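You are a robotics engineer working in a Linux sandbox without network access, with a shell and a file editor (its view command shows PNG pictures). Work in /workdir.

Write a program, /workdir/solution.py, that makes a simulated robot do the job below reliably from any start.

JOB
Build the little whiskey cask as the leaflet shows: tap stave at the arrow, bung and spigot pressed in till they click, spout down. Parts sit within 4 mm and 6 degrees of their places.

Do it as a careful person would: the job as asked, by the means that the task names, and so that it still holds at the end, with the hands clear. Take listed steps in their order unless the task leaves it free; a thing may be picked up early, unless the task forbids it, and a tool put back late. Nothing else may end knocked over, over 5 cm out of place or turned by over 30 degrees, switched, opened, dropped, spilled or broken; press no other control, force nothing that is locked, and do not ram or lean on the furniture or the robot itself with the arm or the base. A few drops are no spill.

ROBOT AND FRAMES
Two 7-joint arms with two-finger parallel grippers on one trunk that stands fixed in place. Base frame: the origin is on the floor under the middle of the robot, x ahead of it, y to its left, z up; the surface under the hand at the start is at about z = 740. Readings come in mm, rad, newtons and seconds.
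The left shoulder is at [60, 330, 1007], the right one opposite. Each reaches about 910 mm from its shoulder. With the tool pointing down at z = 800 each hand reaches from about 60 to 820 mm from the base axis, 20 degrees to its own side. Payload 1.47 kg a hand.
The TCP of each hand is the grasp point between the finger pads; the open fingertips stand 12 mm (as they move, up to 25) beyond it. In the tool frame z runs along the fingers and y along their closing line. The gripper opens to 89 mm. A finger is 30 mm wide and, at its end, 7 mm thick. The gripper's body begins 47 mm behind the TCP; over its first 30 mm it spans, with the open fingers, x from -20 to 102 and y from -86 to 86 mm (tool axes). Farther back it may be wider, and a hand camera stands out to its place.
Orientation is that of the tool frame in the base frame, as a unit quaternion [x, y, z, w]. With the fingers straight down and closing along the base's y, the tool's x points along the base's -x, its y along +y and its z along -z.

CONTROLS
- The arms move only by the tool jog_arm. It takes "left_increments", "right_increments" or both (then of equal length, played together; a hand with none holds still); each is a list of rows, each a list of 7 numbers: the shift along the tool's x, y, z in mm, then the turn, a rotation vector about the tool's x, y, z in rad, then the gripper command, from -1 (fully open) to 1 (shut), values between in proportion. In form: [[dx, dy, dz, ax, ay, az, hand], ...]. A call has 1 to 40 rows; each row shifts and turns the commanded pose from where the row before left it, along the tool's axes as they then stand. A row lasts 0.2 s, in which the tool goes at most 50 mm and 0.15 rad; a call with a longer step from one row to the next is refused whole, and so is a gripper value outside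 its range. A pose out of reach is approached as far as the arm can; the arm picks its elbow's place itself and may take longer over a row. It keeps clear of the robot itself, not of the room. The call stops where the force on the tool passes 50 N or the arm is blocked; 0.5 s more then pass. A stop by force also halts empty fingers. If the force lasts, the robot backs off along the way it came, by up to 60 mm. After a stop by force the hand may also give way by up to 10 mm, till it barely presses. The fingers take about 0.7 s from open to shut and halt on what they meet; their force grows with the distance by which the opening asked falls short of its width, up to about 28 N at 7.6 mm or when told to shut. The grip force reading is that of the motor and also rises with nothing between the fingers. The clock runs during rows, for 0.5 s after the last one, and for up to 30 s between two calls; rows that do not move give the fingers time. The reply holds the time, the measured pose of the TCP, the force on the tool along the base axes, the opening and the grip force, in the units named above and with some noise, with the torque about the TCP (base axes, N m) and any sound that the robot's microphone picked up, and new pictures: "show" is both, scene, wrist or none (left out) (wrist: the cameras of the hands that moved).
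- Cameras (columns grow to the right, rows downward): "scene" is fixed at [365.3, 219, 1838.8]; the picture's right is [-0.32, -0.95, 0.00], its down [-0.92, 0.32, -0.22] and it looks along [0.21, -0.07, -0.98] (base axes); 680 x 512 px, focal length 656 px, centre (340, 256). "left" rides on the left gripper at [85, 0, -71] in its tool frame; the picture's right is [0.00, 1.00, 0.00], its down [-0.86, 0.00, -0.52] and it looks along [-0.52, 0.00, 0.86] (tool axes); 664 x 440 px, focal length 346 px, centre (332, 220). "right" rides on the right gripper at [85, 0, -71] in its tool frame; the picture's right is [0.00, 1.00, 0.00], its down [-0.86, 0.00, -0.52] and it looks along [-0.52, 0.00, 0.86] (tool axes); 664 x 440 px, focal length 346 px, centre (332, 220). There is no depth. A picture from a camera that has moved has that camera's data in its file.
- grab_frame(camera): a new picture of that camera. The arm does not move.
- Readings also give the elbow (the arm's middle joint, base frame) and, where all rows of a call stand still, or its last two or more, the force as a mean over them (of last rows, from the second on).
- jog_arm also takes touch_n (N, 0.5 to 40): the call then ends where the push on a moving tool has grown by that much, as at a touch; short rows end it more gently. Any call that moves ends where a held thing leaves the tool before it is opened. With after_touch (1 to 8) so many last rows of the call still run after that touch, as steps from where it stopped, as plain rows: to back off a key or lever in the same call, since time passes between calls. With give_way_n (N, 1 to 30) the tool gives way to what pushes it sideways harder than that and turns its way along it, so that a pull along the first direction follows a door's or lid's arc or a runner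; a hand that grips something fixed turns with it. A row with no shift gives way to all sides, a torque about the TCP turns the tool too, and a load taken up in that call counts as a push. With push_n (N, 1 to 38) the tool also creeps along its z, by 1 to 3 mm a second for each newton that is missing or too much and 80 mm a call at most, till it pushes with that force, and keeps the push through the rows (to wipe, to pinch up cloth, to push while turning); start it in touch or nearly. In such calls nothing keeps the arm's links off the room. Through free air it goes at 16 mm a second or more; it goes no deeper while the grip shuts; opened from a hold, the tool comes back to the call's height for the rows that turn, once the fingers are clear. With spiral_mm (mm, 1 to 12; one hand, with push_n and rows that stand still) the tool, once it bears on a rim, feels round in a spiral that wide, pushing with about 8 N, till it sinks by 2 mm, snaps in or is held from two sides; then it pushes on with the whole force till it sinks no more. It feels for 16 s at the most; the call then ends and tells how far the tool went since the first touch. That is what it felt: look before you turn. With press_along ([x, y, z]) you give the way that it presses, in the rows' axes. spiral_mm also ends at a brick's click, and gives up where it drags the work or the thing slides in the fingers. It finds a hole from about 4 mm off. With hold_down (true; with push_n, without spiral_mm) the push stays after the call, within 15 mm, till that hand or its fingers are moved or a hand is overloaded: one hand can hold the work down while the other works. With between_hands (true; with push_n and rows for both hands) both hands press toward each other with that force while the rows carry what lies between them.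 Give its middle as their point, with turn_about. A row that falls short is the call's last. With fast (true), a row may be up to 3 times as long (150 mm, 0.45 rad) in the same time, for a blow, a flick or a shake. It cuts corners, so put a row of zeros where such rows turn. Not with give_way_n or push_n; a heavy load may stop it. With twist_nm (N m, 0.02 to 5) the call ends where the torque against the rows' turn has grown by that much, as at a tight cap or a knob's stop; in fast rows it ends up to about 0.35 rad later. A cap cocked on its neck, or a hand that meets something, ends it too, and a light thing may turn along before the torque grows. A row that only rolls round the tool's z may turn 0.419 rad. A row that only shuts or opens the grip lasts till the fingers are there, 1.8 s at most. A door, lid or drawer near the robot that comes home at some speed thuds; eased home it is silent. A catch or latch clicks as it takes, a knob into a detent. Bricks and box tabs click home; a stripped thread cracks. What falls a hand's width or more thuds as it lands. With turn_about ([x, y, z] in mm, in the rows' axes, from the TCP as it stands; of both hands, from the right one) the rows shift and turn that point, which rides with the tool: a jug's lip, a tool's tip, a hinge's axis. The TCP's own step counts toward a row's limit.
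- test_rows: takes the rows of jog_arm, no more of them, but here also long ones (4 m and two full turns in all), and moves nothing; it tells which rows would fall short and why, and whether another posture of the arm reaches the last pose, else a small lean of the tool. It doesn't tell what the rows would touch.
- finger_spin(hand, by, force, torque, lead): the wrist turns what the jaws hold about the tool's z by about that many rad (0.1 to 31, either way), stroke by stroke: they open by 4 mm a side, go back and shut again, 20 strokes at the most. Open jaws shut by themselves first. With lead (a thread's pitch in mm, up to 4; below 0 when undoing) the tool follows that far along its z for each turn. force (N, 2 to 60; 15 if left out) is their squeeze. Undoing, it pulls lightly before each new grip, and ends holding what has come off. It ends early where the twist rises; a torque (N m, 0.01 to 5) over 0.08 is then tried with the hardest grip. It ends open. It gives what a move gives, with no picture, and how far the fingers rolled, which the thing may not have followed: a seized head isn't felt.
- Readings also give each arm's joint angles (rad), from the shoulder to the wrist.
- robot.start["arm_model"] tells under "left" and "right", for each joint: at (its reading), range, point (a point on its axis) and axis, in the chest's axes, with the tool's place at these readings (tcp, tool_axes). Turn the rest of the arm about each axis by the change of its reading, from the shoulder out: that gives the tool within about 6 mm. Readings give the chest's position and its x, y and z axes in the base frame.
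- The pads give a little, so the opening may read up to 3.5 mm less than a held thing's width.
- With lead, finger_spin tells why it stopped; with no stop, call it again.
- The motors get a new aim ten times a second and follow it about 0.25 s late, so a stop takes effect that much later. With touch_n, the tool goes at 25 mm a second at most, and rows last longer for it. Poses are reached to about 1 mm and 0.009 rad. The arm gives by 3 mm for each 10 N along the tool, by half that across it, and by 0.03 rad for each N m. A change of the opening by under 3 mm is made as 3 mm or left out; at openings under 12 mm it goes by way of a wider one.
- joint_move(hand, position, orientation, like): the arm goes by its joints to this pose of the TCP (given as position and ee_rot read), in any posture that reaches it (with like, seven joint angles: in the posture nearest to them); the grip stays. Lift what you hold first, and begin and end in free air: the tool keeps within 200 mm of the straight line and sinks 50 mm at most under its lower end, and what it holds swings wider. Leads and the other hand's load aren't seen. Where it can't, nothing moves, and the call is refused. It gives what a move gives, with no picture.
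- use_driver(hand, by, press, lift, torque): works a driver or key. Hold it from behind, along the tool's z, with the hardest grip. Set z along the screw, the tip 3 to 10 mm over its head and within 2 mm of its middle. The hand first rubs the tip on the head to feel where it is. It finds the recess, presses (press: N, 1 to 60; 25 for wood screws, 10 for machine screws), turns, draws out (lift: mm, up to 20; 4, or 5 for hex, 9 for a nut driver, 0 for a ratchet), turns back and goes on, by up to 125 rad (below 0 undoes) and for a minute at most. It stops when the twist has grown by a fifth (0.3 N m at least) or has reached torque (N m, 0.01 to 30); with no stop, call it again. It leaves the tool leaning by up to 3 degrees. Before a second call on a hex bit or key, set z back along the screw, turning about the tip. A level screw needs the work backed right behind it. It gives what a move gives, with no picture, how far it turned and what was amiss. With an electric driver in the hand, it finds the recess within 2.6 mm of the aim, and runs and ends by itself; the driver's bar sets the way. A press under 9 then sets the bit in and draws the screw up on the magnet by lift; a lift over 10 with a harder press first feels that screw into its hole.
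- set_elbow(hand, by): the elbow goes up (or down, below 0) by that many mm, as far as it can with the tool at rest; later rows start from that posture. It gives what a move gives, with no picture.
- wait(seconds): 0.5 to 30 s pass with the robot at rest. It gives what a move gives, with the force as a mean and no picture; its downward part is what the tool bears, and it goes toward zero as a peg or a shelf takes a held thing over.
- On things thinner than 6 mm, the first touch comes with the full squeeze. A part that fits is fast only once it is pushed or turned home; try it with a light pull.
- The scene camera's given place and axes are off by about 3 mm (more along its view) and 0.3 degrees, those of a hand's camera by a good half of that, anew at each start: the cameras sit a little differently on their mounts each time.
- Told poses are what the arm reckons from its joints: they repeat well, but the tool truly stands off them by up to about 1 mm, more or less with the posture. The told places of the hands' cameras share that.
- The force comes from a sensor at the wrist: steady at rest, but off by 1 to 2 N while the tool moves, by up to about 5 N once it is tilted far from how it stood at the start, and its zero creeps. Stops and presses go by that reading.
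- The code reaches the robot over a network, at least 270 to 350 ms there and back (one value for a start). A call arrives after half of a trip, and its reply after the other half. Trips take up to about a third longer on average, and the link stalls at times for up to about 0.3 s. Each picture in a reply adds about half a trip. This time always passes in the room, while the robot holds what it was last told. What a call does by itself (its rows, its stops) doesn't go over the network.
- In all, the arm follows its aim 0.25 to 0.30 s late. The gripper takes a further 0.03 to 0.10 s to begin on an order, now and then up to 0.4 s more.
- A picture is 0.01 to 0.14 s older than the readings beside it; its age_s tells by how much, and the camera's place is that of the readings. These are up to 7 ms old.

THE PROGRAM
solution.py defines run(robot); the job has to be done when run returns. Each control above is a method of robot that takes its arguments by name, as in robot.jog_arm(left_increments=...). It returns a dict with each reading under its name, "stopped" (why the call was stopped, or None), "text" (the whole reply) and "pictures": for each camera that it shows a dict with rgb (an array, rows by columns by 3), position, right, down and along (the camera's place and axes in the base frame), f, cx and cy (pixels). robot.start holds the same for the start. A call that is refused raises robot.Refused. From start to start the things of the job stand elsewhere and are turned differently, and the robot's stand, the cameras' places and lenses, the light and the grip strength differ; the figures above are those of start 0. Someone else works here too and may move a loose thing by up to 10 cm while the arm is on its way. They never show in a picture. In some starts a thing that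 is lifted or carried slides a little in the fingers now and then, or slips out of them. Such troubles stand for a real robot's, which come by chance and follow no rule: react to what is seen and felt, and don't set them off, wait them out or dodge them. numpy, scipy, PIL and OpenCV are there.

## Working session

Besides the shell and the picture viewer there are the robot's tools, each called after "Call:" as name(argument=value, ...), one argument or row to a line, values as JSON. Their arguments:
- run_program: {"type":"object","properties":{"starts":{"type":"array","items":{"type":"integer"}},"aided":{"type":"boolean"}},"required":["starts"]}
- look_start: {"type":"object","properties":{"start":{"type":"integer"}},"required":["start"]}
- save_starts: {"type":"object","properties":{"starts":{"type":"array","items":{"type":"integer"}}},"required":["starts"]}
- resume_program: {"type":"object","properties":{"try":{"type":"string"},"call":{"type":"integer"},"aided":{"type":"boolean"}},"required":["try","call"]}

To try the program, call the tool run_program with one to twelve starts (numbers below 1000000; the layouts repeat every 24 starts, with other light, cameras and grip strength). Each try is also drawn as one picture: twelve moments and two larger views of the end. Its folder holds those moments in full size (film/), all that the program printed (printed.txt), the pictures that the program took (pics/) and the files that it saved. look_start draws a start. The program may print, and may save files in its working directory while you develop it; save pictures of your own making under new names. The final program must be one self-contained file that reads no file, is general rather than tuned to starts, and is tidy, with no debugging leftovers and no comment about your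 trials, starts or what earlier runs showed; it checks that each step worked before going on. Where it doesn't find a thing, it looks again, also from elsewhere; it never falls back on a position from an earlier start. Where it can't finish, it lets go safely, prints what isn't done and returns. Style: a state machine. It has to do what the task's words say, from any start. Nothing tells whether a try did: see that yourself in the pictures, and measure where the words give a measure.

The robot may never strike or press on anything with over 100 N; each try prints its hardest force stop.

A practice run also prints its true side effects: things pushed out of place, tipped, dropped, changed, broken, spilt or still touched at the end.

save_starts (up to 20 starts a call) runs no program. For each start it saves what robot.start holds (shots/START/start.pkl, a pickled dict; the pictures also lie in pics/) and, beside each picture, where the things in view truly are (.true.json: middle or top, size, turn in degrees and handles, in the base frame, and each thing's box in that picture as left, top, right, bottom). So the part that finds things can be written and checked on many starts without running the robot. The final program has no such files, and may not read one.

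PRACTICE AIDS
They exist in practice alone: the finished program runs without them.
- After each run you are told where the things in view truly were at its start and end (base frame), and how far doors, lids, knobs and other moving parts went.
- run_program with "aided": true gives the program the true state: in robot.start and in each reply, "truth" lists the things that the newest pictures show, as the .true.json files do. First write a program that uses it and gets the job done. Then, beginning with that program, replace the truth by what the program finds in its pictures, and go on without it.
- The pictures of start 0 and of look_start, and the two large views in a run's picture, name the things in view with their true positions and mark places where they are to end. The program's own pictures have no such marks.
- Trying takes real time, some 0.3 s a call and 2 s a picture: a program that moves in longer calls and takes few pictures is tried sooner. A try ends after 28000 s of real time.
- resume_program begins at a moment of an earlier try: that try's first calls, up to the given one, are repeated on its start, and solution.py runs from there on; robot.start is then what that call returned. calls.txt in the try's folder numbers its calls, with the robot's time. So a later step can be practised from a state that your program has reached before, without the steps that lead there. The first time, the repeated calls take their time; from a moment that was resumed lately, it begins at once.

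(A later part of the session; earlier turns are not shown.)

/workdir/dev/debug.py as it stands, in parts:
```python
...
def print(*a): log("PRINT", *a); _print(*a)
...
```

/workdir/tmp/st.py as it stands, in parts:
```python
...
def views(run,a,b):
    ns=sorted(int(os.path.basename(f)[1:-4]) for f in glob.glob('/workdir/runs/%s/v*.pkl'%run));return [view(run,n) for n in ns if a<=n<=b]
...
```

Call:
run_program(
  starts=[504,506,508,509,510,511,512,513],
)

```text
start 504: the program ran to its end; ended at 1803 s after 1094 calls; force stops 0; side effects: none; picture: runs/034_start504/film.png
truly, at the start (base frame, mm): cask stand middle [509.0, 125.0, 761.0], turned -91.0 degrees; tap stave middle [542.0, 460.0, 808.0], turned -101.0 degrees; oak stave middle [531.0, 389.0, 808.0], turned -100.0 degrees; oak stave middle [509.0, 321.0, 808.0], turned -100.0 degrees; oak stave middle [688.0, 483.0, 749.0], turned -99.0 degrees; oak stave middle [593.0, 482.0, 754.0], turned 163.0 degrees; oak stave middle [541.0, 308.0, 799.0], turned -119.0 degrees; oak stave middle [900.0, 415.0, 748.0], turned -165.0 degrees; oak stave middle [808.0, 397.0, 748.0], turned 172.0 degrees; iron hoop middle [528.0, -62.0, 746.0], turned 90.0 degrees; copper hoop middle [708.0, -57.0, 746.0], turned -86.0 degrees; brass hoop middle [516.0, -211.0, 746.0], turned 112.0 degrees; cask head middle [774.0, -216.0, 754.0], turned 81.0 degrees; bung middle [763.0, 63.0, 752.0], turned 91.0 degrees; brass spigot middle [676.0, 107.0, 773.0], turned -86.0 degrees; tap holder middle [677.0, 82.0, 753.0], turned -86.0 degrees
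truly, at the end (base frame, mm): cask stand middle [510.0, 126.0, 761.0], turned -91.0 degrees; tap stave middle [469.0, 127.0, 826.0], turned -91.0 degrees; oak stave middle [560.0, 161.0, 826.0], turned 133.0 degrees; oak stave middle [525.0, 177.0, 826.0], turned 179.0 degrees; oak stave middle [488.0, 164.0, 826.0], turned -136.0 degrees; iron hoop middle [522.0, 126.0, 840.0], turned 98.0 degrees; copper hoop middle [522.0, 125.0, 860.0], turned -105.0 degrees; brass hoop middle [523.0, 125.0, 881.0], turned 158.0 degrees; cask head middle [523.0, 126.0, 896.0], turned 60.0 degrees; bung middle [523.0, 126.0, 911.0], turned 131.0 degrees; brass spigot middle [454.0, 127.0, 806.0], turned -91.0 degrees; finial middle [570.0, -425.0, 759.0], turned -90.0 degrees; finial middle [570.0, -355.0, 759.0], turned -90.0 degrees; spreader disc middle [570.0, -495.0, 753.0], turned -90.0 degrees; plain pillar middle [645.0, -495.0, 798.0], turned -90.0 degrees; rosemary basket middle [645.0, -425.0, 766.0], turned -90.0 degrees
set_stave: the oak stave slipped out of the left hand
set_stave: the oak stave slipped out of the left hand
The cask is built.
END done built 14 calls 1091

start 506: the program ran to its end; ended at 1932 s after 1080 calls; force stops 1, the hardest at 50 N; side effects: none; picture: runs/034_start506/film.png
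truly, at the start (base frame, mm): cask stand middle [572.0, 73.0, 761.0], turned 97.0 degrees; tap stave middle [566.0, 357.0, 808.0], turned -90.0 degrees; oak stave middle [607.0, 320.0, 808.0], turned -117.0 degrees; oak stave middle [663.0, 241.0, 769.0], turned -90.0 degrees; oak stave middle [647.0, 455.0, 748.0], turned 69.0 degrees; oak stave middle [760.0, 280.0, 765.0], turned 73.0 degrees; oak stave middle [713.0, 201.0, 754.0], turned -46.0 degrees; oak stave middle [873.0, 311.0, 802.0], turned 46.0 degrees; oak stave middle [814.0, 321.0, 749.0], turned -31.0 degrees; iron hoop middle [551.0, -110.0, 746.0], turned -90.0 degrees; copper hoop middle [729.0, -107.0, 746.0], turned -99.0 degrees; brass hoop middle [487.0, -268.0, 746.0], turned 56.0 degrees; cask head middle [722.0, -269.0, 754.0], turned 122.0 degrees; bung middle [804.0, 13.0, 752.0], turned -164.0 degrees; brass spigot middle [726.0, 82.0, 773.0], turned -91.0 degrees; finial middle [570.0, -405.0, 759.0], turned -90.0 degrees
truly, at the end (base frame, mm): cask stand middle [572.0, 73.0, 761.0], turned 97.0 degrees; tap stave middle [612.0, 78.0, 826.0], turned 97.0 degrees; oak stave middle [592.0, 112.0, 826.0], turned 141.0 degrees; oak stave middle [520.0, 104.0, 826.0], turned -129.0 degrees; oak stave middle [508.0, 67.0, 826.0], turned -84.0 degrees; oak stave middle [554.0, 123.0, 826.0], turned -174.0 degrees; iron hoop middle [559.0, 71.0, 840.0], turned -149.0 degrees; copper hoop middle [559.0, 71.0, 860.0], turned -102.0 degrees; brass hoop middle [560.0, 71.0, 881.0], turned 179.0 degrees; cask head middle [559.0, 70.0, 896.0], turned -130.0 degrees; bung middle [559.0, 70.0, 911.0], turned 85.0 degrees; brass spigot middle [627.0, 79.0, 806.0], turned 97.0 degrees;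 finial middle [570.0, -405.0, 759.0], turned -90.0 degrees; finial middle [570.0, -475.0, 759.0], turned -90.0 degrees; spreader disc middle [570.0, -545.0, 753.0], turned -90.0 degrees; plain pillar middle [645.0, -545.0, 798.0], turned -90.0 degrees
take: the oak stave isn't between the fingers as it should be
set_down: the right arm was stopped: stopped (left hand): the held thing left the tool; the commanded pose is now the measured one
set_stave: the stand has moved
set_head: the head doesn't go in
set_head: the head doesn't go in
set_head: the head doesn't go in
set_head: the head doesn't go in
unload: the head slipped out of the right hand
The cask is built.
END done built 14 calls 1080

start 508: the program ran to its end; ended at 2288 s after 1177 calls; force stops 2, the hardest at 66 N; side effects: none; picture: runs/034_start508/film.png
truly, at the start (base frame, mm): cask stand middle [587.0, 58.0, 761.0], turned -94.0 degrees; tap stave middle [423.0, 366.0, 808.0], turned -70.0 degrees; oak stave middle [400.0, 262.0, 749.0], turned -174.0 degrees; oak stave middle [404.0, 188.0, 755.0], turned 105.0 degrees; oak stave middle [510.0, 515.0, 748.0], turned -165.0 degrees; oak stave middle [493.0, 309.0, 754.0], turned -162.0 degrees; oak stave middle [615.0, 251.0, 754.0], turned 1.0 degrees; oak stave middle [566.0, 526.0, 748.0], turned 13.0 degrees; oak stave middle [780.0, 243.0, 802.0], turned 63.0 degrees; iron hoop middle [573.0, -130.0, 746.0], turned 1.0 degrees; copper hoop middle [729.0, -110.0, 746.0], turned -81.0 degrees; brass hoop middle [399.0, -237.0, 746.0], turned -123.0 degrees; cask head middle [694.0, -270.0, 754.0], turned -9.0 degrees; bung middle [705.0, 27.0, 752.0], turned 179.0 degrees; brass spigot middle [754.0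, 144.0, 773.0], turned -79.0 degrees; finial middle [570.0, -405.0, 759.0], turned -90.0 degrees
truly, at the end (base frame, mm): cask stand middle [587.0, 58.0, 761.0], turned -94.0 degrees; tap stave middle [546.0, 63.0, 826.0], turned -96.0 degrees; oak stave middle [639.0, 91.0, 826.0], turned 130.0 degrees; oak stave middle [651.0, 53.0, 826.0], turned 86.0 degrees; oak stave middle [595.0, 6.0, 826.0], turned -5.0 degrees; oak stave middle [602.0, 109.0, 826.0], turned 175.0 degrees; oak stave middle [633.0, 18.0, 826.0], turned 40.0 degrees; oak stave middle [559.0, 26.0, 826.0], turned -50.0 degrees; oak stave middle [258.0, 364.0, 748.0], turned -106.0 degrees; iron hoop middle [573.0, -130.0, 746.0], turned 1.0 degrees; copper hoop middle [729.0, -110.0, 746.0], turned -81.0 degrees; brass hoop middle [399.0, -237.0, 746.0], turned -123.0 degrees; cask head middle [694.0, -270.0, 754.0], turned -9.0 degrees; bung middle [705.0, 27.0, 752.0], turned 179.0 degrees; brass spigot middle [754.0, 144.0, 773.0], turned -79.0 degrees; finial middle [570.0, -405.0, 759.0], turned -90.0 degrees
set_down: the left hand didn't get there: stopped in row 1 (left hand): the force on the tool passed its limit at 66 N (the readings are from after the stop); the commanded pose is now the measured one
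set_down: the left hand didn't get there: stopped in row 1 (left hand): the force on the tool passed its limit at 53 N (the readings are from after the stop); the commanded pose is now the measured one
choose: no oak stave can be taken
choose: no oak stave can be taken
choose: no oak stave can be taken
choose: no oak stave can be taken
approach: the oak stave isn't where it was
choose: no oak stave can be taken
choose: no oak stave can be taken
survey: joint_move was refused: it found no way there; nothing moved
choose: no oak stave can be taken
approach: the oak stave isn't where it was
choose: no oak stave can be taken
choose: no oak stave can be taken
survey: joint_move was refused: it found no way there; nothing moved
Not done: oak stave, iron hoop, copper hoop, brass hoop, head, bung, spigot
END done built 7 calls 1167

start 509: the program ran to its end; ended at 1577 s after 923 calls; force stops 0; side effects: none; picture: runs/034_start509/film.png
truly, at the start (base frame, mm): cask stand middle [620.0, 65.0, 761.0], turned 2.0 degrees; tap stave middle [578.0, 397.0, 808.0], turned -92.0 degrees; oak stave middle [463.0, 147.0, 748.0], turned -60.0 degrees; oak stave middle [483.0, 223.0, 748.0], turned 129.0 degrees; oak stave middle [727.0, 399.0, 807.0], turned -75.0 degrees; oak stave middle [676.0, 325.0, 769.0], turned 65.0 degrees; oak stave middle [606.0, 304.0, 767.0], turned -142.0 degrees; oak stave middle [754.0, 397.0, 809.0], turned -90.0 degrees; oak stave middle [771.0, 235.0, 764.0], turned -126.0 degrees; iron hoop middle [556.0, -129.0, 746.0], turned -67.0 degrees; copper hoop middle [722.0, -95.0, 746.0], turned -91.0 degrees; brass hoop middle [575.0, -296.0, 746.0], turned -7.0 degrees; cask head middle [727.0, -233.0, 754.0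], turned 169.0 degrees; bung middle [782.0, 74.0, 757.0], turned -173.0 degrees; brass spigot middle [753.0, 111.0, 773.0], turned -78.0 degrees; finial middle [570.0, -405.0, 759.0], turned -90.0 degrees
truly, at the end (base frame, mm): cask stand middle [620.0, 65.0, 761.0], turned 2.0 degrees; tap stave middle [622.0, 25.0, 826.0], turned 2.0 degrees; oak stave middle [656.0, 115.0, 826.0], turned 136.0 degrees; oak stave middle [619.0, 129.0, 826.0], turned -179.0 degrees; oak stave middle [568.0, 76.0, 826.0], turned -88.0 degrees; oak stave middle [581.0, 113.0, 826.0], turned -133.0 degrees; oak stave middle [584.0, 41.0, 826.0], turned -43.0 degrees; iron hoop middle [619.0, 78.0, 840.0], turned -60.0 degrees; copper hoop middle [619.0, 78.0, 860.0], turned -69.0 degrees; brass hoop middle [619.0, 78.0, 881.0], turned 39.0 degrees; cask head middle [619.0, 78.0, 896.0], turned 173.0 degrees; bung middle [619.0, 78.0, 910.0], turned 130.0 degrees; brass spigot middle [623.0, 10.0, 806.0], turned 2.0 degrees; finial middle [570.0, -405.0, 759.0], turned -90.0 degrees; finial middle [570.0, -475.0, 759.0], turned -90.0 degrees; spreader disc middle [570.0, -545.0, 753.0], turned -90.0 degrees
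set_down: the oak stave slipped out of the left hand
The cask is built.
END done built 14 calls 919

start 510: the program ran to its end; ended at 1708 s after 966 calls; force stops 0; side effects: none; picture: runs/034_start510/film.png
truly, at the start (base frame, mm): cask stand middle [592.0, 53.0, 761.0], turned -89.0 degrees; tap stave middle [598.0, 341.0, 808.0], turned -86.0 degrees; oak stave middle [419.0, 192.0, 748.0], turned -74.0 degrees; oak stave middle [610.0, 198.0, 808.0], turned -86.0 degrees; oak stave middle [652.0, 347.0, 808.0], turned -110.0 degrees; oak stave middle [646.0, 253.0, 754.0], turned 180.0 degrees; oak stave middle [748.0, 118.0, 748.0], turned 80.0 degrees; oak stave middle [655.0, 463.0, 748.0], turned 79.0 degrees; oak stave middle [730.0, 302.0, 754.0], turned -174.0 degrees; iron hoop middle [586.0, -129.0, 746.0], turned -96.0 degrees; copper hoop middle [740.0, -100.0, 746.0], turned -90.0 degrees; brass hoop middle [447.0, -256.0, 746.0], turned -179.0 degrees; cask head middle [824.0, -268.0, 754.0], turned -140.0 degrees; bung middle [728.0, -27.0, 751.0], turned -85.0 degrees; brass spigot middle [741.0, 69.0, 773.0], turned -90.0 degrees; finial middle [570.0, -405.0, 759.0], turned -90.0 degrees
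truly, at the end (base frame, mm): cask stand middle [593.0, 53.0, 761.0], turned -89.0 degrees; tap stave middle [552.0, 54.0, 826.0], turned -90.0 degrees; oak stave middle [606.0, 2.0, 826.0], turned 0.0 degrees; oak stave middle [607.0, 105.0, 826.0], turned 179.0 degrees; oak stave middle [642.0, 90.0, 826.0], turned 134.0 degrees; oak stave middle [569.0, 91.0, 826.0], turned -135.0 degrees; iron hoop middle [605.0, 54.0, 840.0], turned -155.0 degrees; copper hoop middle [605.0, 54.0, 860.0], turned -101.0 degrees; brass hoop middle [605.0, 54.0, 881.0], turned -111.0 degrees; cask head middle [604.0, 54.0, 896.0], turned -164.0 degrees; bung middle [604.0, 54.0, 910.0], turned 151.0 degrees; brass spigot middle [537.0, 54.0, 806.0], turned -90.0 degrees; finial middle [570.0, -405.0, 759.0], turned -90.0 degrees; finial middle [570.0, -475.0, 759.0], turned -90.0 degrees; spreader disc middle [570.0, -545.0, 753.0], turned -90.0 degrees; plain pillar middle [645.0, -545.0, 798.0], turned -90.0 degrees
set_stave: the stand has moved
set_down: the oak stave slipped out of the left hand
approach: the oak stave isn't where it was
take: the oak stave isn't between the fingers as it should be
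set_bung: the right camera has no place to watch from
The cask is built.
END done built 14 calls 965

start 511: the program ran to its end; ended at 1688 s after 900 calls; force stops 0; side effects: none; picture: runs/034_start511/film.png
truly, at the start (base frame, mm): cask stand middle [549.0, 60.0, 761.0], turned 90.0 degrees; tap stave middle [463.0, 362.0, 808.0], turned -74.0 degrees; oak stave middle [428.0, 312.0, 748.0], turned 171.0 degrees; oak stave middle [480.0, 199.0, 749.0], turned 33.0 degrees; oak stave middle [545.0, 437.0, 749.0], turned -88.0 degrees; oak stave middle [460.0, 313.0, 766.0], turned -69.0 degrees; oak stave middle [622.0, 253.0, 763.0], turned 111.0 degrees; oak stave middle [769.0, 440.0, 748.0], turned -28.0 degrees; oak stave middle [759.0, 295.0, 748.0], turned 156.0 degrees; iron hoop middle [524.0, -102.0, 746.0], turned -102.0 degrees; copper hoop middle [740.0, -100.0, 746.0], turned -90.0 degrees; brass hoop middle [554.0, -282.0, 746.0], turned -154.0 degrees; cask head middle [791.0, -297.0, 754.0], turned -5.0 degrees; bung middle [675.0, 12.0, 752.0], turned 150.0 degrees; brass spigot middle [764.0, 122.0, 773.0], turned -98.0 degrees; stave holder middle [572.0, 316.0, 750.0], turned -74.0 degrees
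truly, at the end (base frame, mm): cask stand middle [549.0, 60.0, 761.0], turned 90.0 degrees; oak stave middle [540.0, 9.0, 826.0], turned 2.0 degrees; oak stave middle [572.0, 99.0, 826.0], turned 137.0 degrees; oak stave middle [536.0, 112.0, 826.0], turned -179.0 degrees; oak stave middle [485.0, 61.0, 826.0], turned -90.0 degrees; oak stave middle [501.0, 24.0, 826.0], turned -45.0 degrees; oak stave middle [500.0, 97.0, 826.0], turned -134.0 degrees; iron hoop middle [537.0, 61.0, 840.0], turned -40.0 degrees; copper hoop middle [537.0, 61.0, 860.0], turned -94.0 degrees; brass hoop middle [537.0, 61.0, 881.0], turned -70.0 degrees; cask head middle [536.0, 61.0, 896.0], turned 92.0 degrees; bung middle [536.0, 61.0, 911.0], turned 136.0 degrees; brass spigot middle [606.0, 64.0, 806.0], turned 92.0 degrees; finial middle [570.0, -405.0, 759.0], turned -90.0 degrees; finial middle [570.0, -475.0, 759.0], turned -90.0 degrees; spreader disc middle [570.0, -545.0, 753.0], turned -90.0 degrees
approach: the oak stave isn't where it was
The cask is built.
END done built 14 calls 895

start 512: the program ran to its end; ended at 1283 s after 788 calls; force stops 1, the hardest at 50 N; side effects: none; picture: runs/034_start512/film.png
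truly, at the start (base frame, mm): cask stand middle [602.0, 12.0, 761.0], turned -95.0 degrees; tap stave middle [566.0, 307.0, 808.0], turned -90.0 degrees; oak stave middle [432.0, 144.0, 748.0], turned -14.0 degrees; oak stave middle [509.0, -16.0, 759.0], turned -125.0 degrees; oak stave middle [625.0, 307.0, 808.0], turned 46.0 degrees; oak stave middle [648.0, 235.0, 808.0], turned -90.0 degrees; oak stave middle [744.0, 159.0, 754.0], turned -71.0 degrees; oak stave middle [693.0, 362.0, 750.0], turned 3.0 degrees; oak stave middle [834.0, 248.0, 748.0], turned 71.0 degrees; iron hoop middle [555.0, -162.0, 746.0], turned -104.0 degrees; copper hoop middle [740.0, -150.0, 746.0], turned -90.0 degrees; brass hoop middle [565.0, -327.0, 746.0], turned -117.0 degrees; cask head middle [761.0, -303.0, 754.0], turned -35.0 degrees; bung middle [752.0, -33.0, 752.0], turned 22.0 degrees; brass spigot middle [761.0, 77.0, 773.0], turned -92.0 degrees; finial middle [570.0, -455.0, 759.0], turned -90.0 degrees
truly, at the end (base frame, mm): cask stand middle [602.0, 12.0, 761.0], turned -95.0 degrees; tap stave middle [562.0, 16.0, 826.0], turned -95.0 degrees; oak stave middle [576.0, -23.0, 826.0], turned -50.0 degrees; oak stave middle [619.0, 63.0, 826.0], turned 175.0 degrees; oak stave middle [654.0, 45.0, 826.0], turned 131.0 degrees; oak stave middle [582.0, 51.0, 826.0], turned -139.0 degrees; iron hoop middle [615.0, 11.0, 841.0], turned 169.0 degrees; copper hoop middle [615.0, 11.0, 860.0], turned -114.0 degrees; brass hoop middle [615.0, 11.0, 881.0], turned -57.0 degrees; cask head middle [615.0, 12.0, 896.0], turned -53.0 degrees; bung middle [615.0, 12.0, 911.0], turned -133.0 degrees; brass spigot middle [546.0, 17.0, 806.0], turned -95.0 degrees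; finial middle [570.0, -455.0, 759.0], turned -90.0 degrees; finial middle [570.0, -525.0, 759.0], turned -90.0 degrees; spreader disc middle [570.0, -595.0, 753.0], turned -90.0 degrees; sealing ring middle [645.0, -455.0, 752.0], turned -90.0 degrees
The cask is built.
END done built 14 calls 786

start 513: the program ran to its end; ended at 1429 s after 898 calls; force stops 0; side effects: none; picture: runs/034_start513/film.png
truly, at the start (base frame, mm): cask stand middle [560.0, 57.0, 761.0], turned -98.0 degrees; tap stave middle [566.0, 357.0, 808.0], turned -90.0 degrees; oak stave middle [370.0, 273.0, 748.0], turned 38.0 degrees; oak stave middle [545.0, 251.0, 762.0], turned 98.0 degrees; oak stave middle [624.0, 460.0, 748.0], turned 23.0 degrees; oak stave middle [648.0, 285.0, 808.0], turned -90.0 degrees; oak stave middle [618.0, 232.0, 808.0], turned 18.0 degrees; oak stave middle [844.0, 439.0, 748.0], turned -103.0 degrees; oak stave middle [761.0, 302.0, 761.0], turned 95.0 degrees; iron hoop middle [522.0, -105.0, 746.0], turned -89.0 degrees; copper hoop middle [731.0, -74.0, 746.0], turned -95.0 degrees; brass hoop middle [538.0, -262.0, 746.0], turned -171.0 degrees; cask head middle [829.0, -235.0, 754.0], turned -80.0 degrees; bung middle [805.0, 37.0, 752.0], turned -18.0 degrees; brass spigot middle [738.0, 110.0, 773.0], turned -95.0 degrees
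truly, at the end (base frame, mm): cask stand middle [561.0, 57.0, 761.0], turned -98.0 degrees; tap stave middle [521.0, 63.0, 826.0], turned -99.0 degrees; oak stave middle [616.0, 86.0, 826.0], turned 125.0 degrees; oak stave middle [533.0, 24.0, 826.0], turned -53.0 degrees; oak stave middle [545.0, 99.0, 826.0], turned -146.0 degrees; oak stave middle [583.0, 107.0, 826.0], turned 170.0 degrees; iron hoop middle [573.0, 56.0, 840.0], turned -151.0 degrees; copper hoop middle [573.0, 56.0, 860.0], turned -125.0 degrees; brass hoop middle [573.0, 56.0, 881.0], turned -107.0 degrees; cask head middle [573.0, 54.0, 896.0], turned -135.0 degrees; bung middle [573.0, 54.0, 910.0], turned -65.0 degrees; brass spigot middle [506.0, 66.0, 806.0], turned -99.0 degrees; finial middle [570.0, -405.0, 759.0], turned -90.0 degrees; finial middle [570.0, -475.0, 759.0], turned -90.0 degrees; spreader disc middle [570.0, -545.0, 753.0], turned -90.0 degrees; plain pillar middle [645.0, -545.0, 798.0], turned -90.0 degrees
approach: the oak stave isn't where it was
take: the oak stave slipped out of the left hand
The cask is built.
END done built 14 calls 895
```

```bash
cd /workdir; grep -n "PRINT\|TAKE" runs/034_start508/log.txt | cut -c1-190; cat tmp/lg.sh
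```

```text
120:[49] TAKE left tap stave [422. 366. 808.] tilt 0 cost 1.7 final 1 width 11.5 open 27.5 at [ 0.  -2.7 60.4] way [ 0.  0. -1.] down 0
159:[82] TAKE left oak stave [778. 242. 803.] tilt 0 cost 4.4 final 0 width 11.5 open 27.5 at [ 6.3 -2.7 59.5] way [-0.42  0.   -0.91] down 25
177:[100] PRINT set_down: the left hand didn't get there: stopped in row 1 (left hand): the force on the tool passed its limit at 66 N (the readings are from after the stop); the commanded p
186:[108] PRINT set_down: the left hand didn't get there: stopped in row 1 (left hand): the force on the tool passed its limit at 53 N (the readings are from after the stop); the commanded p
281:[162] TAKE left oak stave [508. 514. 749.] tilt 90 cost 5.2 final 0 width 40.9 open 56.9 at [  0.  -22.2  49.2] way [ 0.    0.71 -0.71] down 45
307:[188] PRINT seek oak stave
317:[197] TAKE left oak stave [564. 526. 749.] tilt 91 cost 4.9 final 0 width 45.3 open 61.3 at [ 0.  18.4  6.4] way [ 0.   -0.71 -0.71] down 46
349:[226] TAKE left oak stave [338. 219. 803.] tilt 0 cost 1.5 final 1 width 11.5 open 27.5 at [-2.  -2.7 60.4] way [ 0.  0. -1.] down 0
395:[267] TAKE left oak stave [347. 324. 749.] tilt 89 cost 5.1 final 0 width 39.1 open 55.1 at [  0.  -18.9  68.2] way [ 0.    0.5  -0.87] down 59
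426:[296] TAKE left oak stave [339. 251. 803.] tilt 0 cost 1.8 final 1 width 11.5 open 27.5 at [-2.  -2.7 60.4] way [ 0.  0. -1.] down 0
467:[332] TAKE left oak stave [613. 250. 754.] tilt 90 cost 5.5 final 0 width 43.2 open 59.2 at [  0.  -17.4  29.2] way [ 0.    0.87 -0.5 ] down 31
497:[360] TAKE left oak stave [338. 258. 803.] tilt 0 cost 2.0 final 1 width 11.5 open 27.5 at [-2.  -2.7 60.4] way [ 0.  0. -1.] down 0
535:[392] TAKE left oak stave [404. 173. 749.] tilt 90 cost 6.8 final 0 width 43.2 open 59.2 at [ 0.  17.9 36.3] way [ 0.   -0.97 -0.26] down 15
568:[423] TAKE left oak stave [339. 201. 803.] tilt 0 cost 1.9 final 1 width 11.5 open 27.5 at [-2.  -2.7 60.4] way [ 0.  0. -1.] down 0
608:[457] TAKE left oak stave [404. 260. 749.] tilt 90 cost 7.7 final 0 width 43.4 open 59.4 at [  0.  -22.8 -29.7] way [ 0.    0.87 -0.5 ] down 30
636:[483] TAKE left oak stave [359. 258. 803.] tilt 0 cost 1.6 final 1 width 11.5 open 27.5 at [-2.  -2.7 60.4] way [ 0.  0. -1.] down 0
669:[511] PRINT choose: no oak stave can be taken
756:[558] TAKE left oak stave [492. 308. 755.] tilt 89 cost 10.7 final 0 width 38.8 open 43.8 at [ -6.8 -26.7  42. ] way [ 0.21  0.84 -0.5 ] down 30
789:[589] TAKE left oak stave [360. 258. 803.] tilt 0 cost 1.6 final 1 width 11.5 open 27.5 at [-2.  -2.7 60.4] way [ 0.  0. -1.] down 0
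819:[614] PRINT choose: no oak stave can be taken
922:[662] PRINT choose: no oak stave can be taken
1027:[713] PRINT choose: no oak stave can be taken
1101:[767] PRINT approach: the oak stave isn't where it was
1209:[822] PRINT choose: no oak stave can be taken
1311:[869] PRINT choose: no oak stave can be taken
1360:[917] PRINT survey: joint_move was refused: it found no way there; nothing moved
1462:[964] PRINT choose: no oak stave can be taken
1535:[1017] PRINT approach: the oak stave isn't where it was
1641:[1070] PRINT choose: no oak stave can be taken
1743:[1117] PRINT choose: no oak stave can be taken
1793:[1166] PRINT survey: joint_move was refused: it found no way there; nothing moved
1796:[1167] PRINT Not done: oak stave, iron hoop, copper hoop, brass hoop, head, bung, spigot
# lg.sh RUN FROM TO [all]
f=/workdir/runs/$1/log.txt
awk -v a=$2 -v b=$3 -v all=$4 '{n=substr($1,2,length($1)-2)+0} n>=a && n<=b && (all!="" || $0 !~ /^\[[0-9]*\]    [lr] j/ || $0 ~ /STOP [^t]/) && $0 !~ /STATE (approach|take|choose)/' $f | sed 's/  */ /g; s/\[ /[/g; s/ \]/]/g' | cut -c1-${W:-170}
```

```bash
cd /workdir && sed -n 175,320p src/50_move.py
```

```text
                return None
            path.append(q)
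        return q if self.clear(room, path) else None

    def clear(self, room, path):
        """Whether a row of postures keeps its distance, which may be small only near its ends."""
        width = max(self.width, self.opening)
        first, last = (room.whole(self.chain, q, width, self.held) for q in (path[0], path[-1]))
        return all(room.whole(self.chain, path[k], width, self.held)
                   > min(18, first - 1 + 3 * k, last - 1 + 3 * (len(path) - 1 - k))
                   for k in sorted(range(len(path)), key=lambda k: (k % 4, abs(2 * k - len(path)))))

    def sweep(self, a, b):
        """Postures on the joints' straight way from a to b."""
        count = int(np.abs(b - a) @ (700, 700, 450, 550, 300, 380, 130) / 45) + 3
        return np.linspace(a, b, count)

    def raised(self, q, by):
        t = self.chain.tool(q)
        inward = unit((self.chain.shoulder - t[:3, 3]) * (1, 1, 0)) * 0.4 * by * (q[3] < 1.3)
        for step in line(t, shifted(t, by * Z + inward), 25):
            q = self.chain.follow(q, step) if q is not None else None
        return q

    def route(self, room, goal):
        """Postures to pass through on a clear way to the goal posture, or None."""
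        def clearance(q):
            return -np.inf if q is None else room.whole(self.chain, q, self.opening, self.held)

        start, random = self.q, np.random.default_rng(0)
        ends = [[q for q in (end, self.raised(end, 70), self.raised(end, 150))
                 if clearance(q) > min(18, clearance(end) - 1)] for end in (start, goal)]
        middle = (ends[0][-1] + ends[1][-1]) / 2
        vias = [middle * (1, 1, 0.5, 1, 0.5, 1, 1) - (0, lift, 0, 0, 0, 0, 0) + random.normal(size=7) * spread
                for lift, spread in [(0.25, 0), (0.5, 0), (0.8, 0)] + [(0.4, 0.35)] * 30]
        vias = [q for q in vias if self.chain.leeway(q) > 0.2]
        known = {}

        def passable(a, b):
            key = a.tobytes() + b.tobytes()
            if key not in known:
                path = self.sweep(a, b)
                known[key] = a is b or (not self.barred(path[np.abs(path - start).max(1) > 0.3]).any()
                                        and self.clear(room, path))
            return known[key]

        for via in [None] + vias:
            if via is not None and clearance(via) < 20:
                continue
            for a, b in itertools.product(*ends):
                way = [start, a] + ([] if via is None else [via]) + [b, goal]
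                if all(passable(*leg) for leg in zip(way, way[1:])):
                    return [q for before, q in zip(way, way[1:]) if q is not before]
        return None

    def swing(self, goal, halvings=4):
        """By the joints to a posture; in halves where the tool would stray far from the line, or finds no way."""
        t, path = self.chain.tool(goal), self.chain.links(np.linspace(self.q, goal, 13))[3]
        try:
            stray = norm(path - np.linspace(path[0], path[-1], 13)).max()
            if stray > 150 or path[:, 2].min() < path[[0, -1], 2].min() - 35:
                raise Trouble(f"the {self.side} hand would swing too wide")
            stopped = self.call("joint_move", hand=self.side, position=t[:3, 3].tolist(),
                                orientation=Rotation.from_matrix(t[:3, :3]).as_quat().tolist(),
                                like=goal.tolist())["stopped"]
        except Trouble:
            if not halvings:
                self.refusals, self.stuck = self.refusals + [goal], True
                raise
            self.swing((self.q + goal) / 2, halvings - 1)
            return self.swing(goal, halvings - 1)
        self.aim, self.landings = (self.tool, 0) if stopped else (nudged(t, offset(t, self.tool) / 2), 1)
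        self.check_hold()
        if stopped:
            raise Trouble(f"the {self.side} arm was stopped: {stopped}")

    def travel(self, room, goal):
        """To a posture, or one much like it, clear of the room; gives whether there was a way."""
        t, self.trail = self.chain.tool(goal), []
        glide = self.glides(room, t) if apart(self.tool, t)[1] < 1.2 else None
        if glide is not None and np.abs(glide - goal).max() < 0.45:
            self.move(t)
            self.trail = []
            if np.abs(self.q - goal).max() < 0.7:
                return True
        way = self.route(room, goal)
        if way is None:
            self.escape(room)
            way = self.route(room, goal)
        for q in way or []:
            self.swing(q)
        return way is not None

    def escape(self, room):
        """The short straight move that wins most distance from what is round the hand."""
        width, back = max(self.width, self.opening), -self.tool[:3, 2]
        inward = unit((self.chain.shoulder - self.tool[:3, 3]) * (1, 1, 0))
        best, most = None, -np.inf
        for way, by in itertools.product((back, Z, unit(Z + inward), inward), (30, 60, 100)):
            path, goal = [self.q], shifted(self.tool, by * way)
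            for t in line(self.tool, goal, 10):
                path.append(None if path[-1] is None else self.chain.follow(path[-1], t))
            if path[-1] is not None:
                gaps = [room.whole(self.chain, q, width, self.held) for q in path]
                if min(gaps) > min(gaps[0] - 1.5, 6) and min(gaps) + gaps[-1] + by / 100 > most:
                    best, most = goal, min(gaps) + gaps[-1] + by / 100
        if best is not None:
            self.move(best, stride=15)
            self.trail = []

    def posture(self, room, t, onward=(), near=0.15):
        """The handiest clear posture for a tool pose from which the onward poses can be reached, and its cost."""
        if self.chain.slack(np.array([t, *onward])).min() < 1:
            return None, np.inf
        postures, costs = self.chain.postures(t)
        if not len(postures):
            return None, np.inf
        costs = costs + near * np.abs(postures - self.q).max(1) + 5 * self.barred(postures)
        k = np.argsort(costs)[:60]
        gaps = room.arm(self.chain, postures[k])
        costs = costs[k] + np.clip(30 - gaps, 0, None) / 15 + 1e3 * (gaps < 8)
        for j in np.argsort(costs)[:9:4]:
            q = postures[k[j]] if costs[j] < 1e3 else None
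            for a, b in zip([t, *onward], onward):
                for step in line(a, b, 30):
                    q = self.chain.follow(q, step) if q is not None else None
                if q is not None and room.arm(self.chain, q) < 8:
                    q = None
            if q is not None:
                return postures[k[j]], costs[j]
        return None, np.inf

    def viewpoint(self, room, hiders, target, eyes):
        """The handiest clear posture that has the camera look at the target from one of the eyes (place, cost)."""
        best, least = None, np.inf
        for eye, extra in sorted(eyes, key=lambda option: option[1]):
            if extra < least and hiders.sight(eye, target):
                for roll in np.arange(12) * np.pi / 6:
                    camera = pose(eye, frame(target - eye, np.cross(Z, target - eye) + 1e-3 * Y) @ about(2, roll))
                    t = camera @ inv(CAMERA)
                    q, cost = self.posture(room, t, near=0.5)
                    if cost + extra < least and room.whole(self.chain, q, self.opening, self.held) > 15:
                        best, least = q, cost + extra
        return best
```

```bash
cd /workdir && W=200 bash tmp/lg.sh 034_start508 80 160 all | head -130
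```

```text
[81] l join 0 [758.2 210.4 929.8] w 88.8 F [0.2 -0.2 -0.2] t 171.7
[82] refit oak stave True 0.65 [778.2 242.4 802.5] tilt 0.2 [-0.3 -0.5 -0. 0.2 0.4 -0.] 
[82] TAKE left oak stave [778. 242. 803.] tilt 0 cost 4.4 final 0 width 11.5 open 27.5 at [6.3 -2.7 59.5] way [-0.42 0. -0.91] down 25
[83] l jog_ 1 [758.8 209.5 930.1] w 28.0 F [0.2 -0.4 -0.1] t 175.4
[84] l jog_ 1 [758.7 209.6 929.9] w 28.0 F [0.1 -0.4 -0.2] t 176.5
[85] l jog_ 2 [766.6 224.6 895.3] w 28.0 F [0.1 -0.3 0.] t 177.7
[86] l jog_ 1 [766.4 224.8 894.9] w 28.0 F [0.2 -0.1 0.] t 178.8
[87] l jog_ 8 T [772.4 238.4 861.] w 28.0 F [0.1 -0.3 -0.1] t 181.2
[87] feel left -1.0
[88] l jog_ 1 [772.5 238. 861.8] w 11.5 F [0.3 -0.3 -0.1] t 182.7
[89] l jog_ 6 [773.6 238.3 887.6] w 11.5 F [0. -0.1 -0.7] t 184.7
[90] l jog_ 2 [772.7 238. 936.4] w 11.5 F [-0.1 -0.2 -0.9] t 186.0
[90] STATE set_down built 1 real 242
[92] l join 0 [386.4 257.8 906.5] w 11.5 F [-0.7 0.2 -0.1] t 189.8
[94] load 0.64 [-1.7 0.1 -0.3 -0.5 -0.3 -0.7] 
[95] l jog_ 2 [389.4 257.2 877.4] w 11.5 F [-4.6 1.3 22.] t 192.0
[96] l jog_ 1 [389.9 256.5 874.3] w 11.5 F [-4.7 1.6 31.7] t 193.1
[97] l jog_ 1 [390.1 256.6 874.1] w 11.5 F [-5. 2. 41.9] t 194.1
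[99] load 0.64 [-2.3 -0. -2.3 0.2 0.3 -0.1] 
[100] l jog_ 1 [393.1 256.6 873.2] w 12.0 F [-0.3 0.1 2.8] t 196.3 STOP the force on the tool passed its limit at 66 N (the readings stops so far=1, the hardest at 66 N
[100] PRINT set_down: the left hand didn't get there: stopped in row 1 (left hand): the force on the tool passed its limit at 66 N (the readings are from after the stop); the commanded pose is now the
[100] STATE recover built 1 real 255
[101] l jog_ 4 [385. 256.9 906.8] w 12.0 F [-0.6 0.1 0.] t 197.9 stops so far=1, the hardest at 66 N
[101] STATE set_down built 1 real 257
[103] l jog_ 4 [388.6 262.1 902.8] w 12.0 F [-0.4 -0.2 0.2] t 200.3 stops so far=1, the hardest at 66 N
[105] load 0.58 [-1.2 0.8 -0.6 -2.2 -0.6 1.6] 
[106] l jog_ 2 [392.3 259.9 873.3] w 12.0 F [-3.5 0.3 19.5] t 202.8 stops so far=1, the hardest at 66 N
[107] l jog_ 1 [393.6 260.8 873.2] w 12.0 F [-3.3 0.1 36.1] t 203.8 stops so far=1, the hardest at 66 N
[108] l jog_ 1 [395.7 261.4 873.3] w 12.0 F [-1.7 0.4 4.7] t 205.1 STOP the force on the tool passed its limit at 53 N (the readings stops so far=2, the hardest at 66 N
[108] PRINT set_down: the left hand didn't get there: stopped in row 1 (left hand): the force on the tool passed its limit at 53 N (the readings are from after the stop); the commanded pose is now the
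[108] STATE recover built 1 real 266
[109] l jog_ 3 [386.4 260.9 902.8] w 12.0 F [-0.5 0.2 -0.2] t 206.5 stops so far=2, the hardest at 66 N
[109] STATE unload built 1 real 267
[110] l jog_ 5 [339.8 299.8 918.7] w 12.0 F [-0.2 0.2 -0.5] t 208.4 stops so far=2, the hardest at 66 N
[110] STATE lower built 1 real 269
[111] l jog_ 31 T [340.4 300.3 858.2] w 12.0 F [-0.2 0. 0.5] t 212.1 STOP touch stops so far=2, the hardest at 66 N
[111] feel left 91.2
[112] l jog_ 1 [340.2 300.3 858.2] w 30.8 F [-0.2 -0.1 0.1] t 213.3 stops so far=2, the hardest at 66 N
[113] l jog_ 5 [339.4 299.9 908.5] w 30.8 F [-0.2 0. 0.1] t 215.2 stops so far=2, the hardest at 66 N
[113] STATE survey built 1 real 274
[114] l jog_ 5 [421.1 430.4 1029.8] w 30.8 F [0.1 -0.3 -0.3] t 217.2 stops so far=2, the hardest at 66 N
[115] r join 0 [360.8 -179.4 1003.8] w 88.8 F [0.3 -0.4 -0.2] t 219.8 stops so far=2, the hardest at 66 N
[117] r jog_ 5 [519.9 -224.2 1001.7] w 88.8 F [0.2 -0.5 0.1] t 222.2 stops so far=2, the hardest at 66 N
[119] r jog_ 5 [667.6 -158.1 999.8] w 88.8 F [0.4 -0.1 0.1] t 224.6 stops so far=2, the hardest at 66 N
[121] r jog_ 5 [563.3 -14.5 1001.] w 88.8 F [0.6 -0.4 -0.5] t 227.0 stops so far=2, the hardest at 66 N
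[123] r jog_ 5 [371.2 -40. 1004.2] w 88.8 F [0.2 -0.6 -0.3] t 229.3 stops so far=2, the hardest at 66 N
[125] r join 0 [419.7 -430.4 1029.8] w 88.8 F [0.2 -0.3 0.] t 232.4 stops so far=2, the hardest at 66 N
[126] l join 0 [378.3 239.1 1008.5] w 30.8 F [0. 0.1 0.1] t 235.1 stops so far=2, the hardest at 66 N
[127] l jog_ 1 [378.7 239.6 1008.4] w 88.5 F [0. 0.2 0.] t 236.5 stops so far=2, the hardest at 66 N
[129] l jog_ 6 [525.7 202.5 1003.6] w 88.5 F [0.1 0. -0.4] t 239.1 stops so far=2, the hardest at 66 N
[131] l join 0 [691.7 239.4 1000.8] w 88.5 F [0.3 0.1 -0.6] t 241.6 stops so far=2, the hardest at 66 N
[133] l jog_ 6 [710.2 479.3 1001.4] w 88.5 F [0.3 0.1 -0.6] t 244.2 stops so far=2, the hardest at 66 N
[135] l jog_ 6 [507. 500.4 1005.3] w 88.5 F [0.4 -0.2 -0.6] t 247.6 stops so far=2, the hardest at 66 N
[137] l jog_ 6 [347.4 498.2 1000.2] w 88.5 F [0.5 0.4 -0.4] t 250.3 stops so far=2, the hardest at 66 N
[138] recheck oak stave True [404. 173. 750.] [1.1 -14.6 -5.1 -20.4 -4.4 -6.4]
[138] missing ['oak stave', 'oak stave'] strays 81
[138] stand 0.59 [586. 58. 761.] tilt 0
[138] rack 0.66 [525. 326. 751.] tilt 0
[138] holder 0.69 [757. 119. 754.] tilt 0
[138] leaflet 0.82 [897. 26. 873.] tilt 0
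[138] head 0.74 [693. -270. 755.] tilt 1
[138] iron hoop 0.71 [573. -130. 747.] tilt 0
[138] copper hoop 0.80 [729. -110. 746.] tilt 0
[138] brass hoop 0.75 [398. -237. 747.] tilt 0
[138] spigot 0.69 [754. 143. 773.] tilt 1
[138] bung 0.66 [705. 26. 752.] tilt 90
[138] oak stave 0.67 [563. 526. 749.] tilt 90
[138] oak stave 0.64 [404. 173. 750.] tilt 90
[138] oak stave 0.69 [614. 250. 753.] tilt 90
[138] oak stave 0.65 [508. 514. 749.] tilt 90
[138] oak stave 0.60 [404. 259. 749.] tilt 90
[138] tap stave 0.64 [546. 61. 827.] tilt 0
[139] r join 0 [501.5 -8.4 932.4] w 88.8 F [0.6 -0.8 0.2] t 259.0 stops so far=2, the hardest at 66 N
[141] r jog_ 6 [522.9 -65.8 900.4] w 88.8 F [0.4 -0.7 0.1] t 261.7 stops so far=2, the hardest at 66 N
[143] r join 0 [702.9 -110.9 836.2] w 88.8 F [0.9 -0.4 -0.1] t 264.6 stops so far=2, the hardest at 66 N
[144] r join 0 [661. -36.9 935.5] w 88.8 F [0.1 -0.5 0.4] t 266.9 stops so far=2, the hardest at 66 N
[146] r jog_ 12 [418.9 -430.2 1029.1] w 88.8 F [0.6 -0.1 0.5] t 270.9 stops so far=2, the hardest at 66 N
[147] l join 0 [500.9 78.1 945.7] w 88.5 F [0.4 0. 0.2] t 273.2 stops so far=2, the hardest at 66 N
[149] l join 0 [613.1 171.9 1002.6] w 88.5 F [-0.6 0.6 0.2] t 277.1 stops so far=2, the hardest at 66 N
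[150] l join 0 [613.2 172.3 931.8] w 88.5 F [-0.5 0.4 0.4] t 279.1 stops so far=2, the hardest at 66 N
[152] l join 0 [667.8 162.4 923.] w 88.5 F [-0.5 0.4 0.4] t 282.5 stops so far=2, the hardest at 66 N
[154] l jog_ 7 [504.3 382.3 899.4] w 88.5 F [0. 0.4 -0.2] t 288.7 stops so far=2, the hardest at 66 N
[156] l jog_ 7 [476.5 294.4 909.8] w 88.5 F [-0.5 0.1 0.7] t 291.7 stops so far=2, the hardest at 66 N
[157] missing ['oak stave', 'oak stave'] strays 629
[157] stand 0.59 [586. 58. 761.] tilt 0
[157] rack 0.66 [525. 326. 751.] tilt 0
[157] holder 0.69 [757. 119. 754.] tilt 0
[157] leaflet 0.82 [897. 26. 873.] tilt 0
[157] head 0.74 [693. -270. 755.] tilt 1
[157] iron hoop 0.71 [573. -130. 747.] tilt 0
[157] copper hoop 0.80 [729. -110. 746.] tilt 0
[157] brass hoop 0.75 [398. -237. 747.] tilt 0
[157] spigot 0.69 [754. 143. 773.] tilt 1
[157] bung 0.66 [705. 26. 752.] tilt 90
[157] oak stave 0.67 [563. 526. 749.] tilt 90
[157] oak stave 0.64 [404. 173. 750.] tilt 90
[157] oak stave 0.69 [614. 250. 753.] tilt 90
[157] oak stave 0.65 [508. 514. 749.] tilt 90
[157] oak stave 0.60 [404. 259. 749.] tilt 90
[157] tap stave 0.64 [546. 61. 827.] tilt 0
[157] missing ['oak stave', 'oak stave'] strays 629
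[157] stand 0.59 [586. 58. 761.] tilt 0
[157] rack 0.66 [525. 326. 751.] tilt 0
[157] holder 0.69 [757. 119. 754.] tilt 0
[157] leaflet 0.82 [897. 26. 873.] tilt 0
[157] head 0.74 [693. -270. 755.] tilt 1
[157] iron hoop 0.71 [573. -130. 747.] tilt 0
[157] copper hoop 0.80 [729. -110. 746.] tilt 0
[157] brass hoop 0.75 [398. -237. 747.] tilt 0
[157] spigot 0.69 [754. 143. 773.] tilt 1
[157] bung 0.66 [705. 26. 752.] tilt 90
[157] oak stave 0.67 [563. 526. 749.] tilt 90
[157] oak stave 0.64 [404. 173. 750.] tilt 90
[157] oak stave 0.69 [614. 250. 753.] tilt 90
[157] oak stave 0.65 [508. 514. 749.] tilt 90
[157] oak stave 0.60 [404. 259. 749.] tilt 90
[157] tap stave 0.64 [546. 61. 827.] tilt 0
[158] l join 0 [515.9 506.7 1013.9] w 88.5 F [0. 0.1 0.] t 315.0 stops so far=2, the hardest at 66 N
[159] l join 0 [515.8 505.7 863.6] w 88.5 F [-0.1 0. 0.2] t 316.5 stops so far=2, the hardest at 66 N
```

```bash
cd /workdir && W=200 bash tmp/lg.sh 034_start508 0 49 | grep -v "hoop\|bung\|spigot\|head\|leaflet\|holder" | head -70; cd tmp; cat t43.py; cat > t75.py <<'EOF'
from st import *
V=views(sys.argv[1],int(sys.argv[2]),int(sys.argv[3]))
print(len(V))
ims=[v.rgb[...,::-1] for v in V][-6:]
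while len(ims)%2: ims.append(0*ims[0])
cv2.imwrite('o.jpg',np.vstack([np.hstack(ims[k:k+2]) for k in range(0,len(ims),2)]))
EOF
SEE=1 python3 t75.py 034_start508 10 28
```

```text
[0] STATE survey built 0 real 0
[24] missing ['oak stave', 'oak stave'] strays 199
[24] stand 0.59 [587. 59. 761.] tilt 0
[24] rack 0.45 [526. 328. 751.] tilt 0
[24] tap stave 0.67 [424. 368. 805.] tilt 1
[24] oak stave 0.65 [779. 243. 803.] tilt 0
[24] oak stave 0.62 [565. 526. 750.] tilt 90
[24] oak stave 0.61 [405. 188. 756.] tilt 90
[24] oak stave 0.63 [615. 251. 751.] tilt 90
[24] oak stave 0.56 [509. 515. 749.] tilt 90
[31] camera left [2.3 1.7 -2.3 1.6 -0.9 -1.7] told [0.8 -0.6 0.9 0. 0.1 -0.] stand [598.46 56.79 740.] 175.7891694907545
[31] stand moved [-1. -1. 0. 0. -0. 0.1]
[38] camera right [-0.7 1.1 -0.3 1.2 -0.2 0.3] told [0.5 0.5 0.7 0.1 0. -0.] stand [598.88 57.6 740.] 175.66588854917114
[38] refit rack True 0.66 [525. 326.3 750.5] tilt 0.0 [-0.8 -2.1 0. 0. 0. 0.2] 
[38] refit tap stave True 0.70 [421.7 365.3 807.5] tilt 0.3 [-2. -2.2 2.1 -0.8 0.2 -0.6] 
[38] refit oak stave True 0.70 [778.5 242.9 802.5] tilt 0.3 [-0.9 0.3 0. -0.2 -0.3 0.2] 
[38] refit oak stave True 0.67 [563.9 525.7 749.2] tilt 90.0 [-1.2 -0.7 -0.4 -0.4 -0.1 0.1] 
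[38] refit oak stave True 0.64 [403.1 187. 755.6] tilt 90.2 [-1.6 -1. 0.1 -0.2 -0.2 -0.] 
[38] refit oak stave True 0.69 [613.4 250.1 753.1] tilt 90.1 [-1.5 -1.3 2. 0.3 -0.5 0.2] 
[38] refit oak stave True 0.65 [507.8 513.6 748.6] tilt 90.4 [-1.1 -1.2 0. -0. -0.8 0.2] 
[38] missing ['oak stave', 'oak stave'] strays 183
[38] stand 0.59 [586. 58. 761.] tilt 0
[38] rack 0.66 [525. 326. 751.] tilt 0
[38] tap stave 0.70 [422. 365. 808.] tilt 0
[38] oak stave 0.70 [779. 243. 803.] tilt 0
[38] oak stave 0.67 [564. 526. 749.] tilt 90
[38] oak stave 0.64 [403. 187. 756.] tilt 90
[38] oak stave 0.69 [613. 250. 753.] tilt 90
[38] oak stave 0.65 [508. 514. 749.] tilt 90
[44] missing ['oak stave', 'oak stave'] strays 65
[44] stand 0.59 [586. 58. 761.] tilt 0
[44] rack 0.66 [525. 326. 751.] tilt 0
[44] tap stave 0.70 [422. 365. 808.] tilt 0
[44] oak stave 0.70 [779. 243. 803.] tilt 0
[44] oak stave 0.67 [564. 526. 749.] tilt 90
[44] oak stave 0.64 [403. 187. 756.] tilt 90
[44] oak stave 0.69 [613. 250. 753.] tilt 90
[44] oak stave 0.65 [508. 514. 749.] tilt 90
[44] missing ['oak stave', 'oak stave'] strays 65
[44] stand 0.59 [586. 58. 761.] tilt 0
[44] rack 0.66 [525. 326. 751.] tilt 0
[44] tap stave 0.70 [422. 365. 808.] tilt 0
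[44] oak stave 0.70 [779. 243. 803.] tilt 0
[44] oak stave 0.67 [564. 526. 749.] tilt 90
[44] oak stave 0.64 [403. 187. 756.] tilt 90
[44] oak stave 0.69 [613. 250. 753.] tilt 90
[44] oak stave 0.65 [508. 514. 749.] tilt 90
[49] refit tap stave True 0.71 [421.6 365.6 808.3] tilt 0.4 [-0.1 0.2 0.8 0.4 -0.4 -0.2] 
[49] TAKE left tap stave [422. 366. 808.] tilt 0 cost 1.7 final 1 width 11.5 open 27.5 at [0. -2.7 60.4] way [0. 0. -1.] down 0
from st import *
np.set_printoptions(precision=2, suppress=True, linewidth=200)
def top(j,box,f='o.png',z=3):
    (x0,x1),(y0,y1)=box;im=np.full((int((x1-x0)*z),int((y1-y0)*z),3),255,np.uint8)
    P=[(p,t in j.loose) for t in j.things for p in t.skin];P.sort(key=lambda p:p[0][2])
    for p,l in P:
        h=min(255,int((p[2]-740)*5));cv2.circle(im,(int((y1-p[1])*z),int((x1-p[0])*z)),int(z*.8)+1,(0,h,255) if l else (60+h*.7,h*.8,h*.5),-1)
    return im
if __name__=='__main__':
    run='032_start492';ims=[]
    for n in (762,833):
        j,_=state(run,[m for m in states(run) if m>=n][0]);ims.append(top(j,((500,780),(20,400)),z=1.6))
    th=j.all_of('oak stave')[0];t0=time.time()
    for arm in (j.left,j.right):
        room=j.room(arm,[th],alone=True)
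        G=grasps_of(th.kind);tools=th.pose@np.array([g.pose for g in G]);ok=(tools[:,2,2]<-.25)&(arm.chain.slack(tools@pose(-3*Z))>0)
        c=[0]*4
        for k in np.flatnonzero(ok):
            c[0]+=1
            if room.body(backed(tools[k],12),G[k].width+5,5)>0:
                c[1]+=1;g=fitted_in(th,G[k],room)
                if g: c[2]+=1;c[3]+=with_moves(arm,th,g,room)
        O=list(slides_of(arm,th,G,room));print(arm.side,c,[(round(o[0],1),round(o[1]),o[3][1].round(),o[3][2],push_moves(arm,th,o[3][1],room) is not None) for o in O])
    cv2.imwrite('o.png',np.hstack(ims))
8
```

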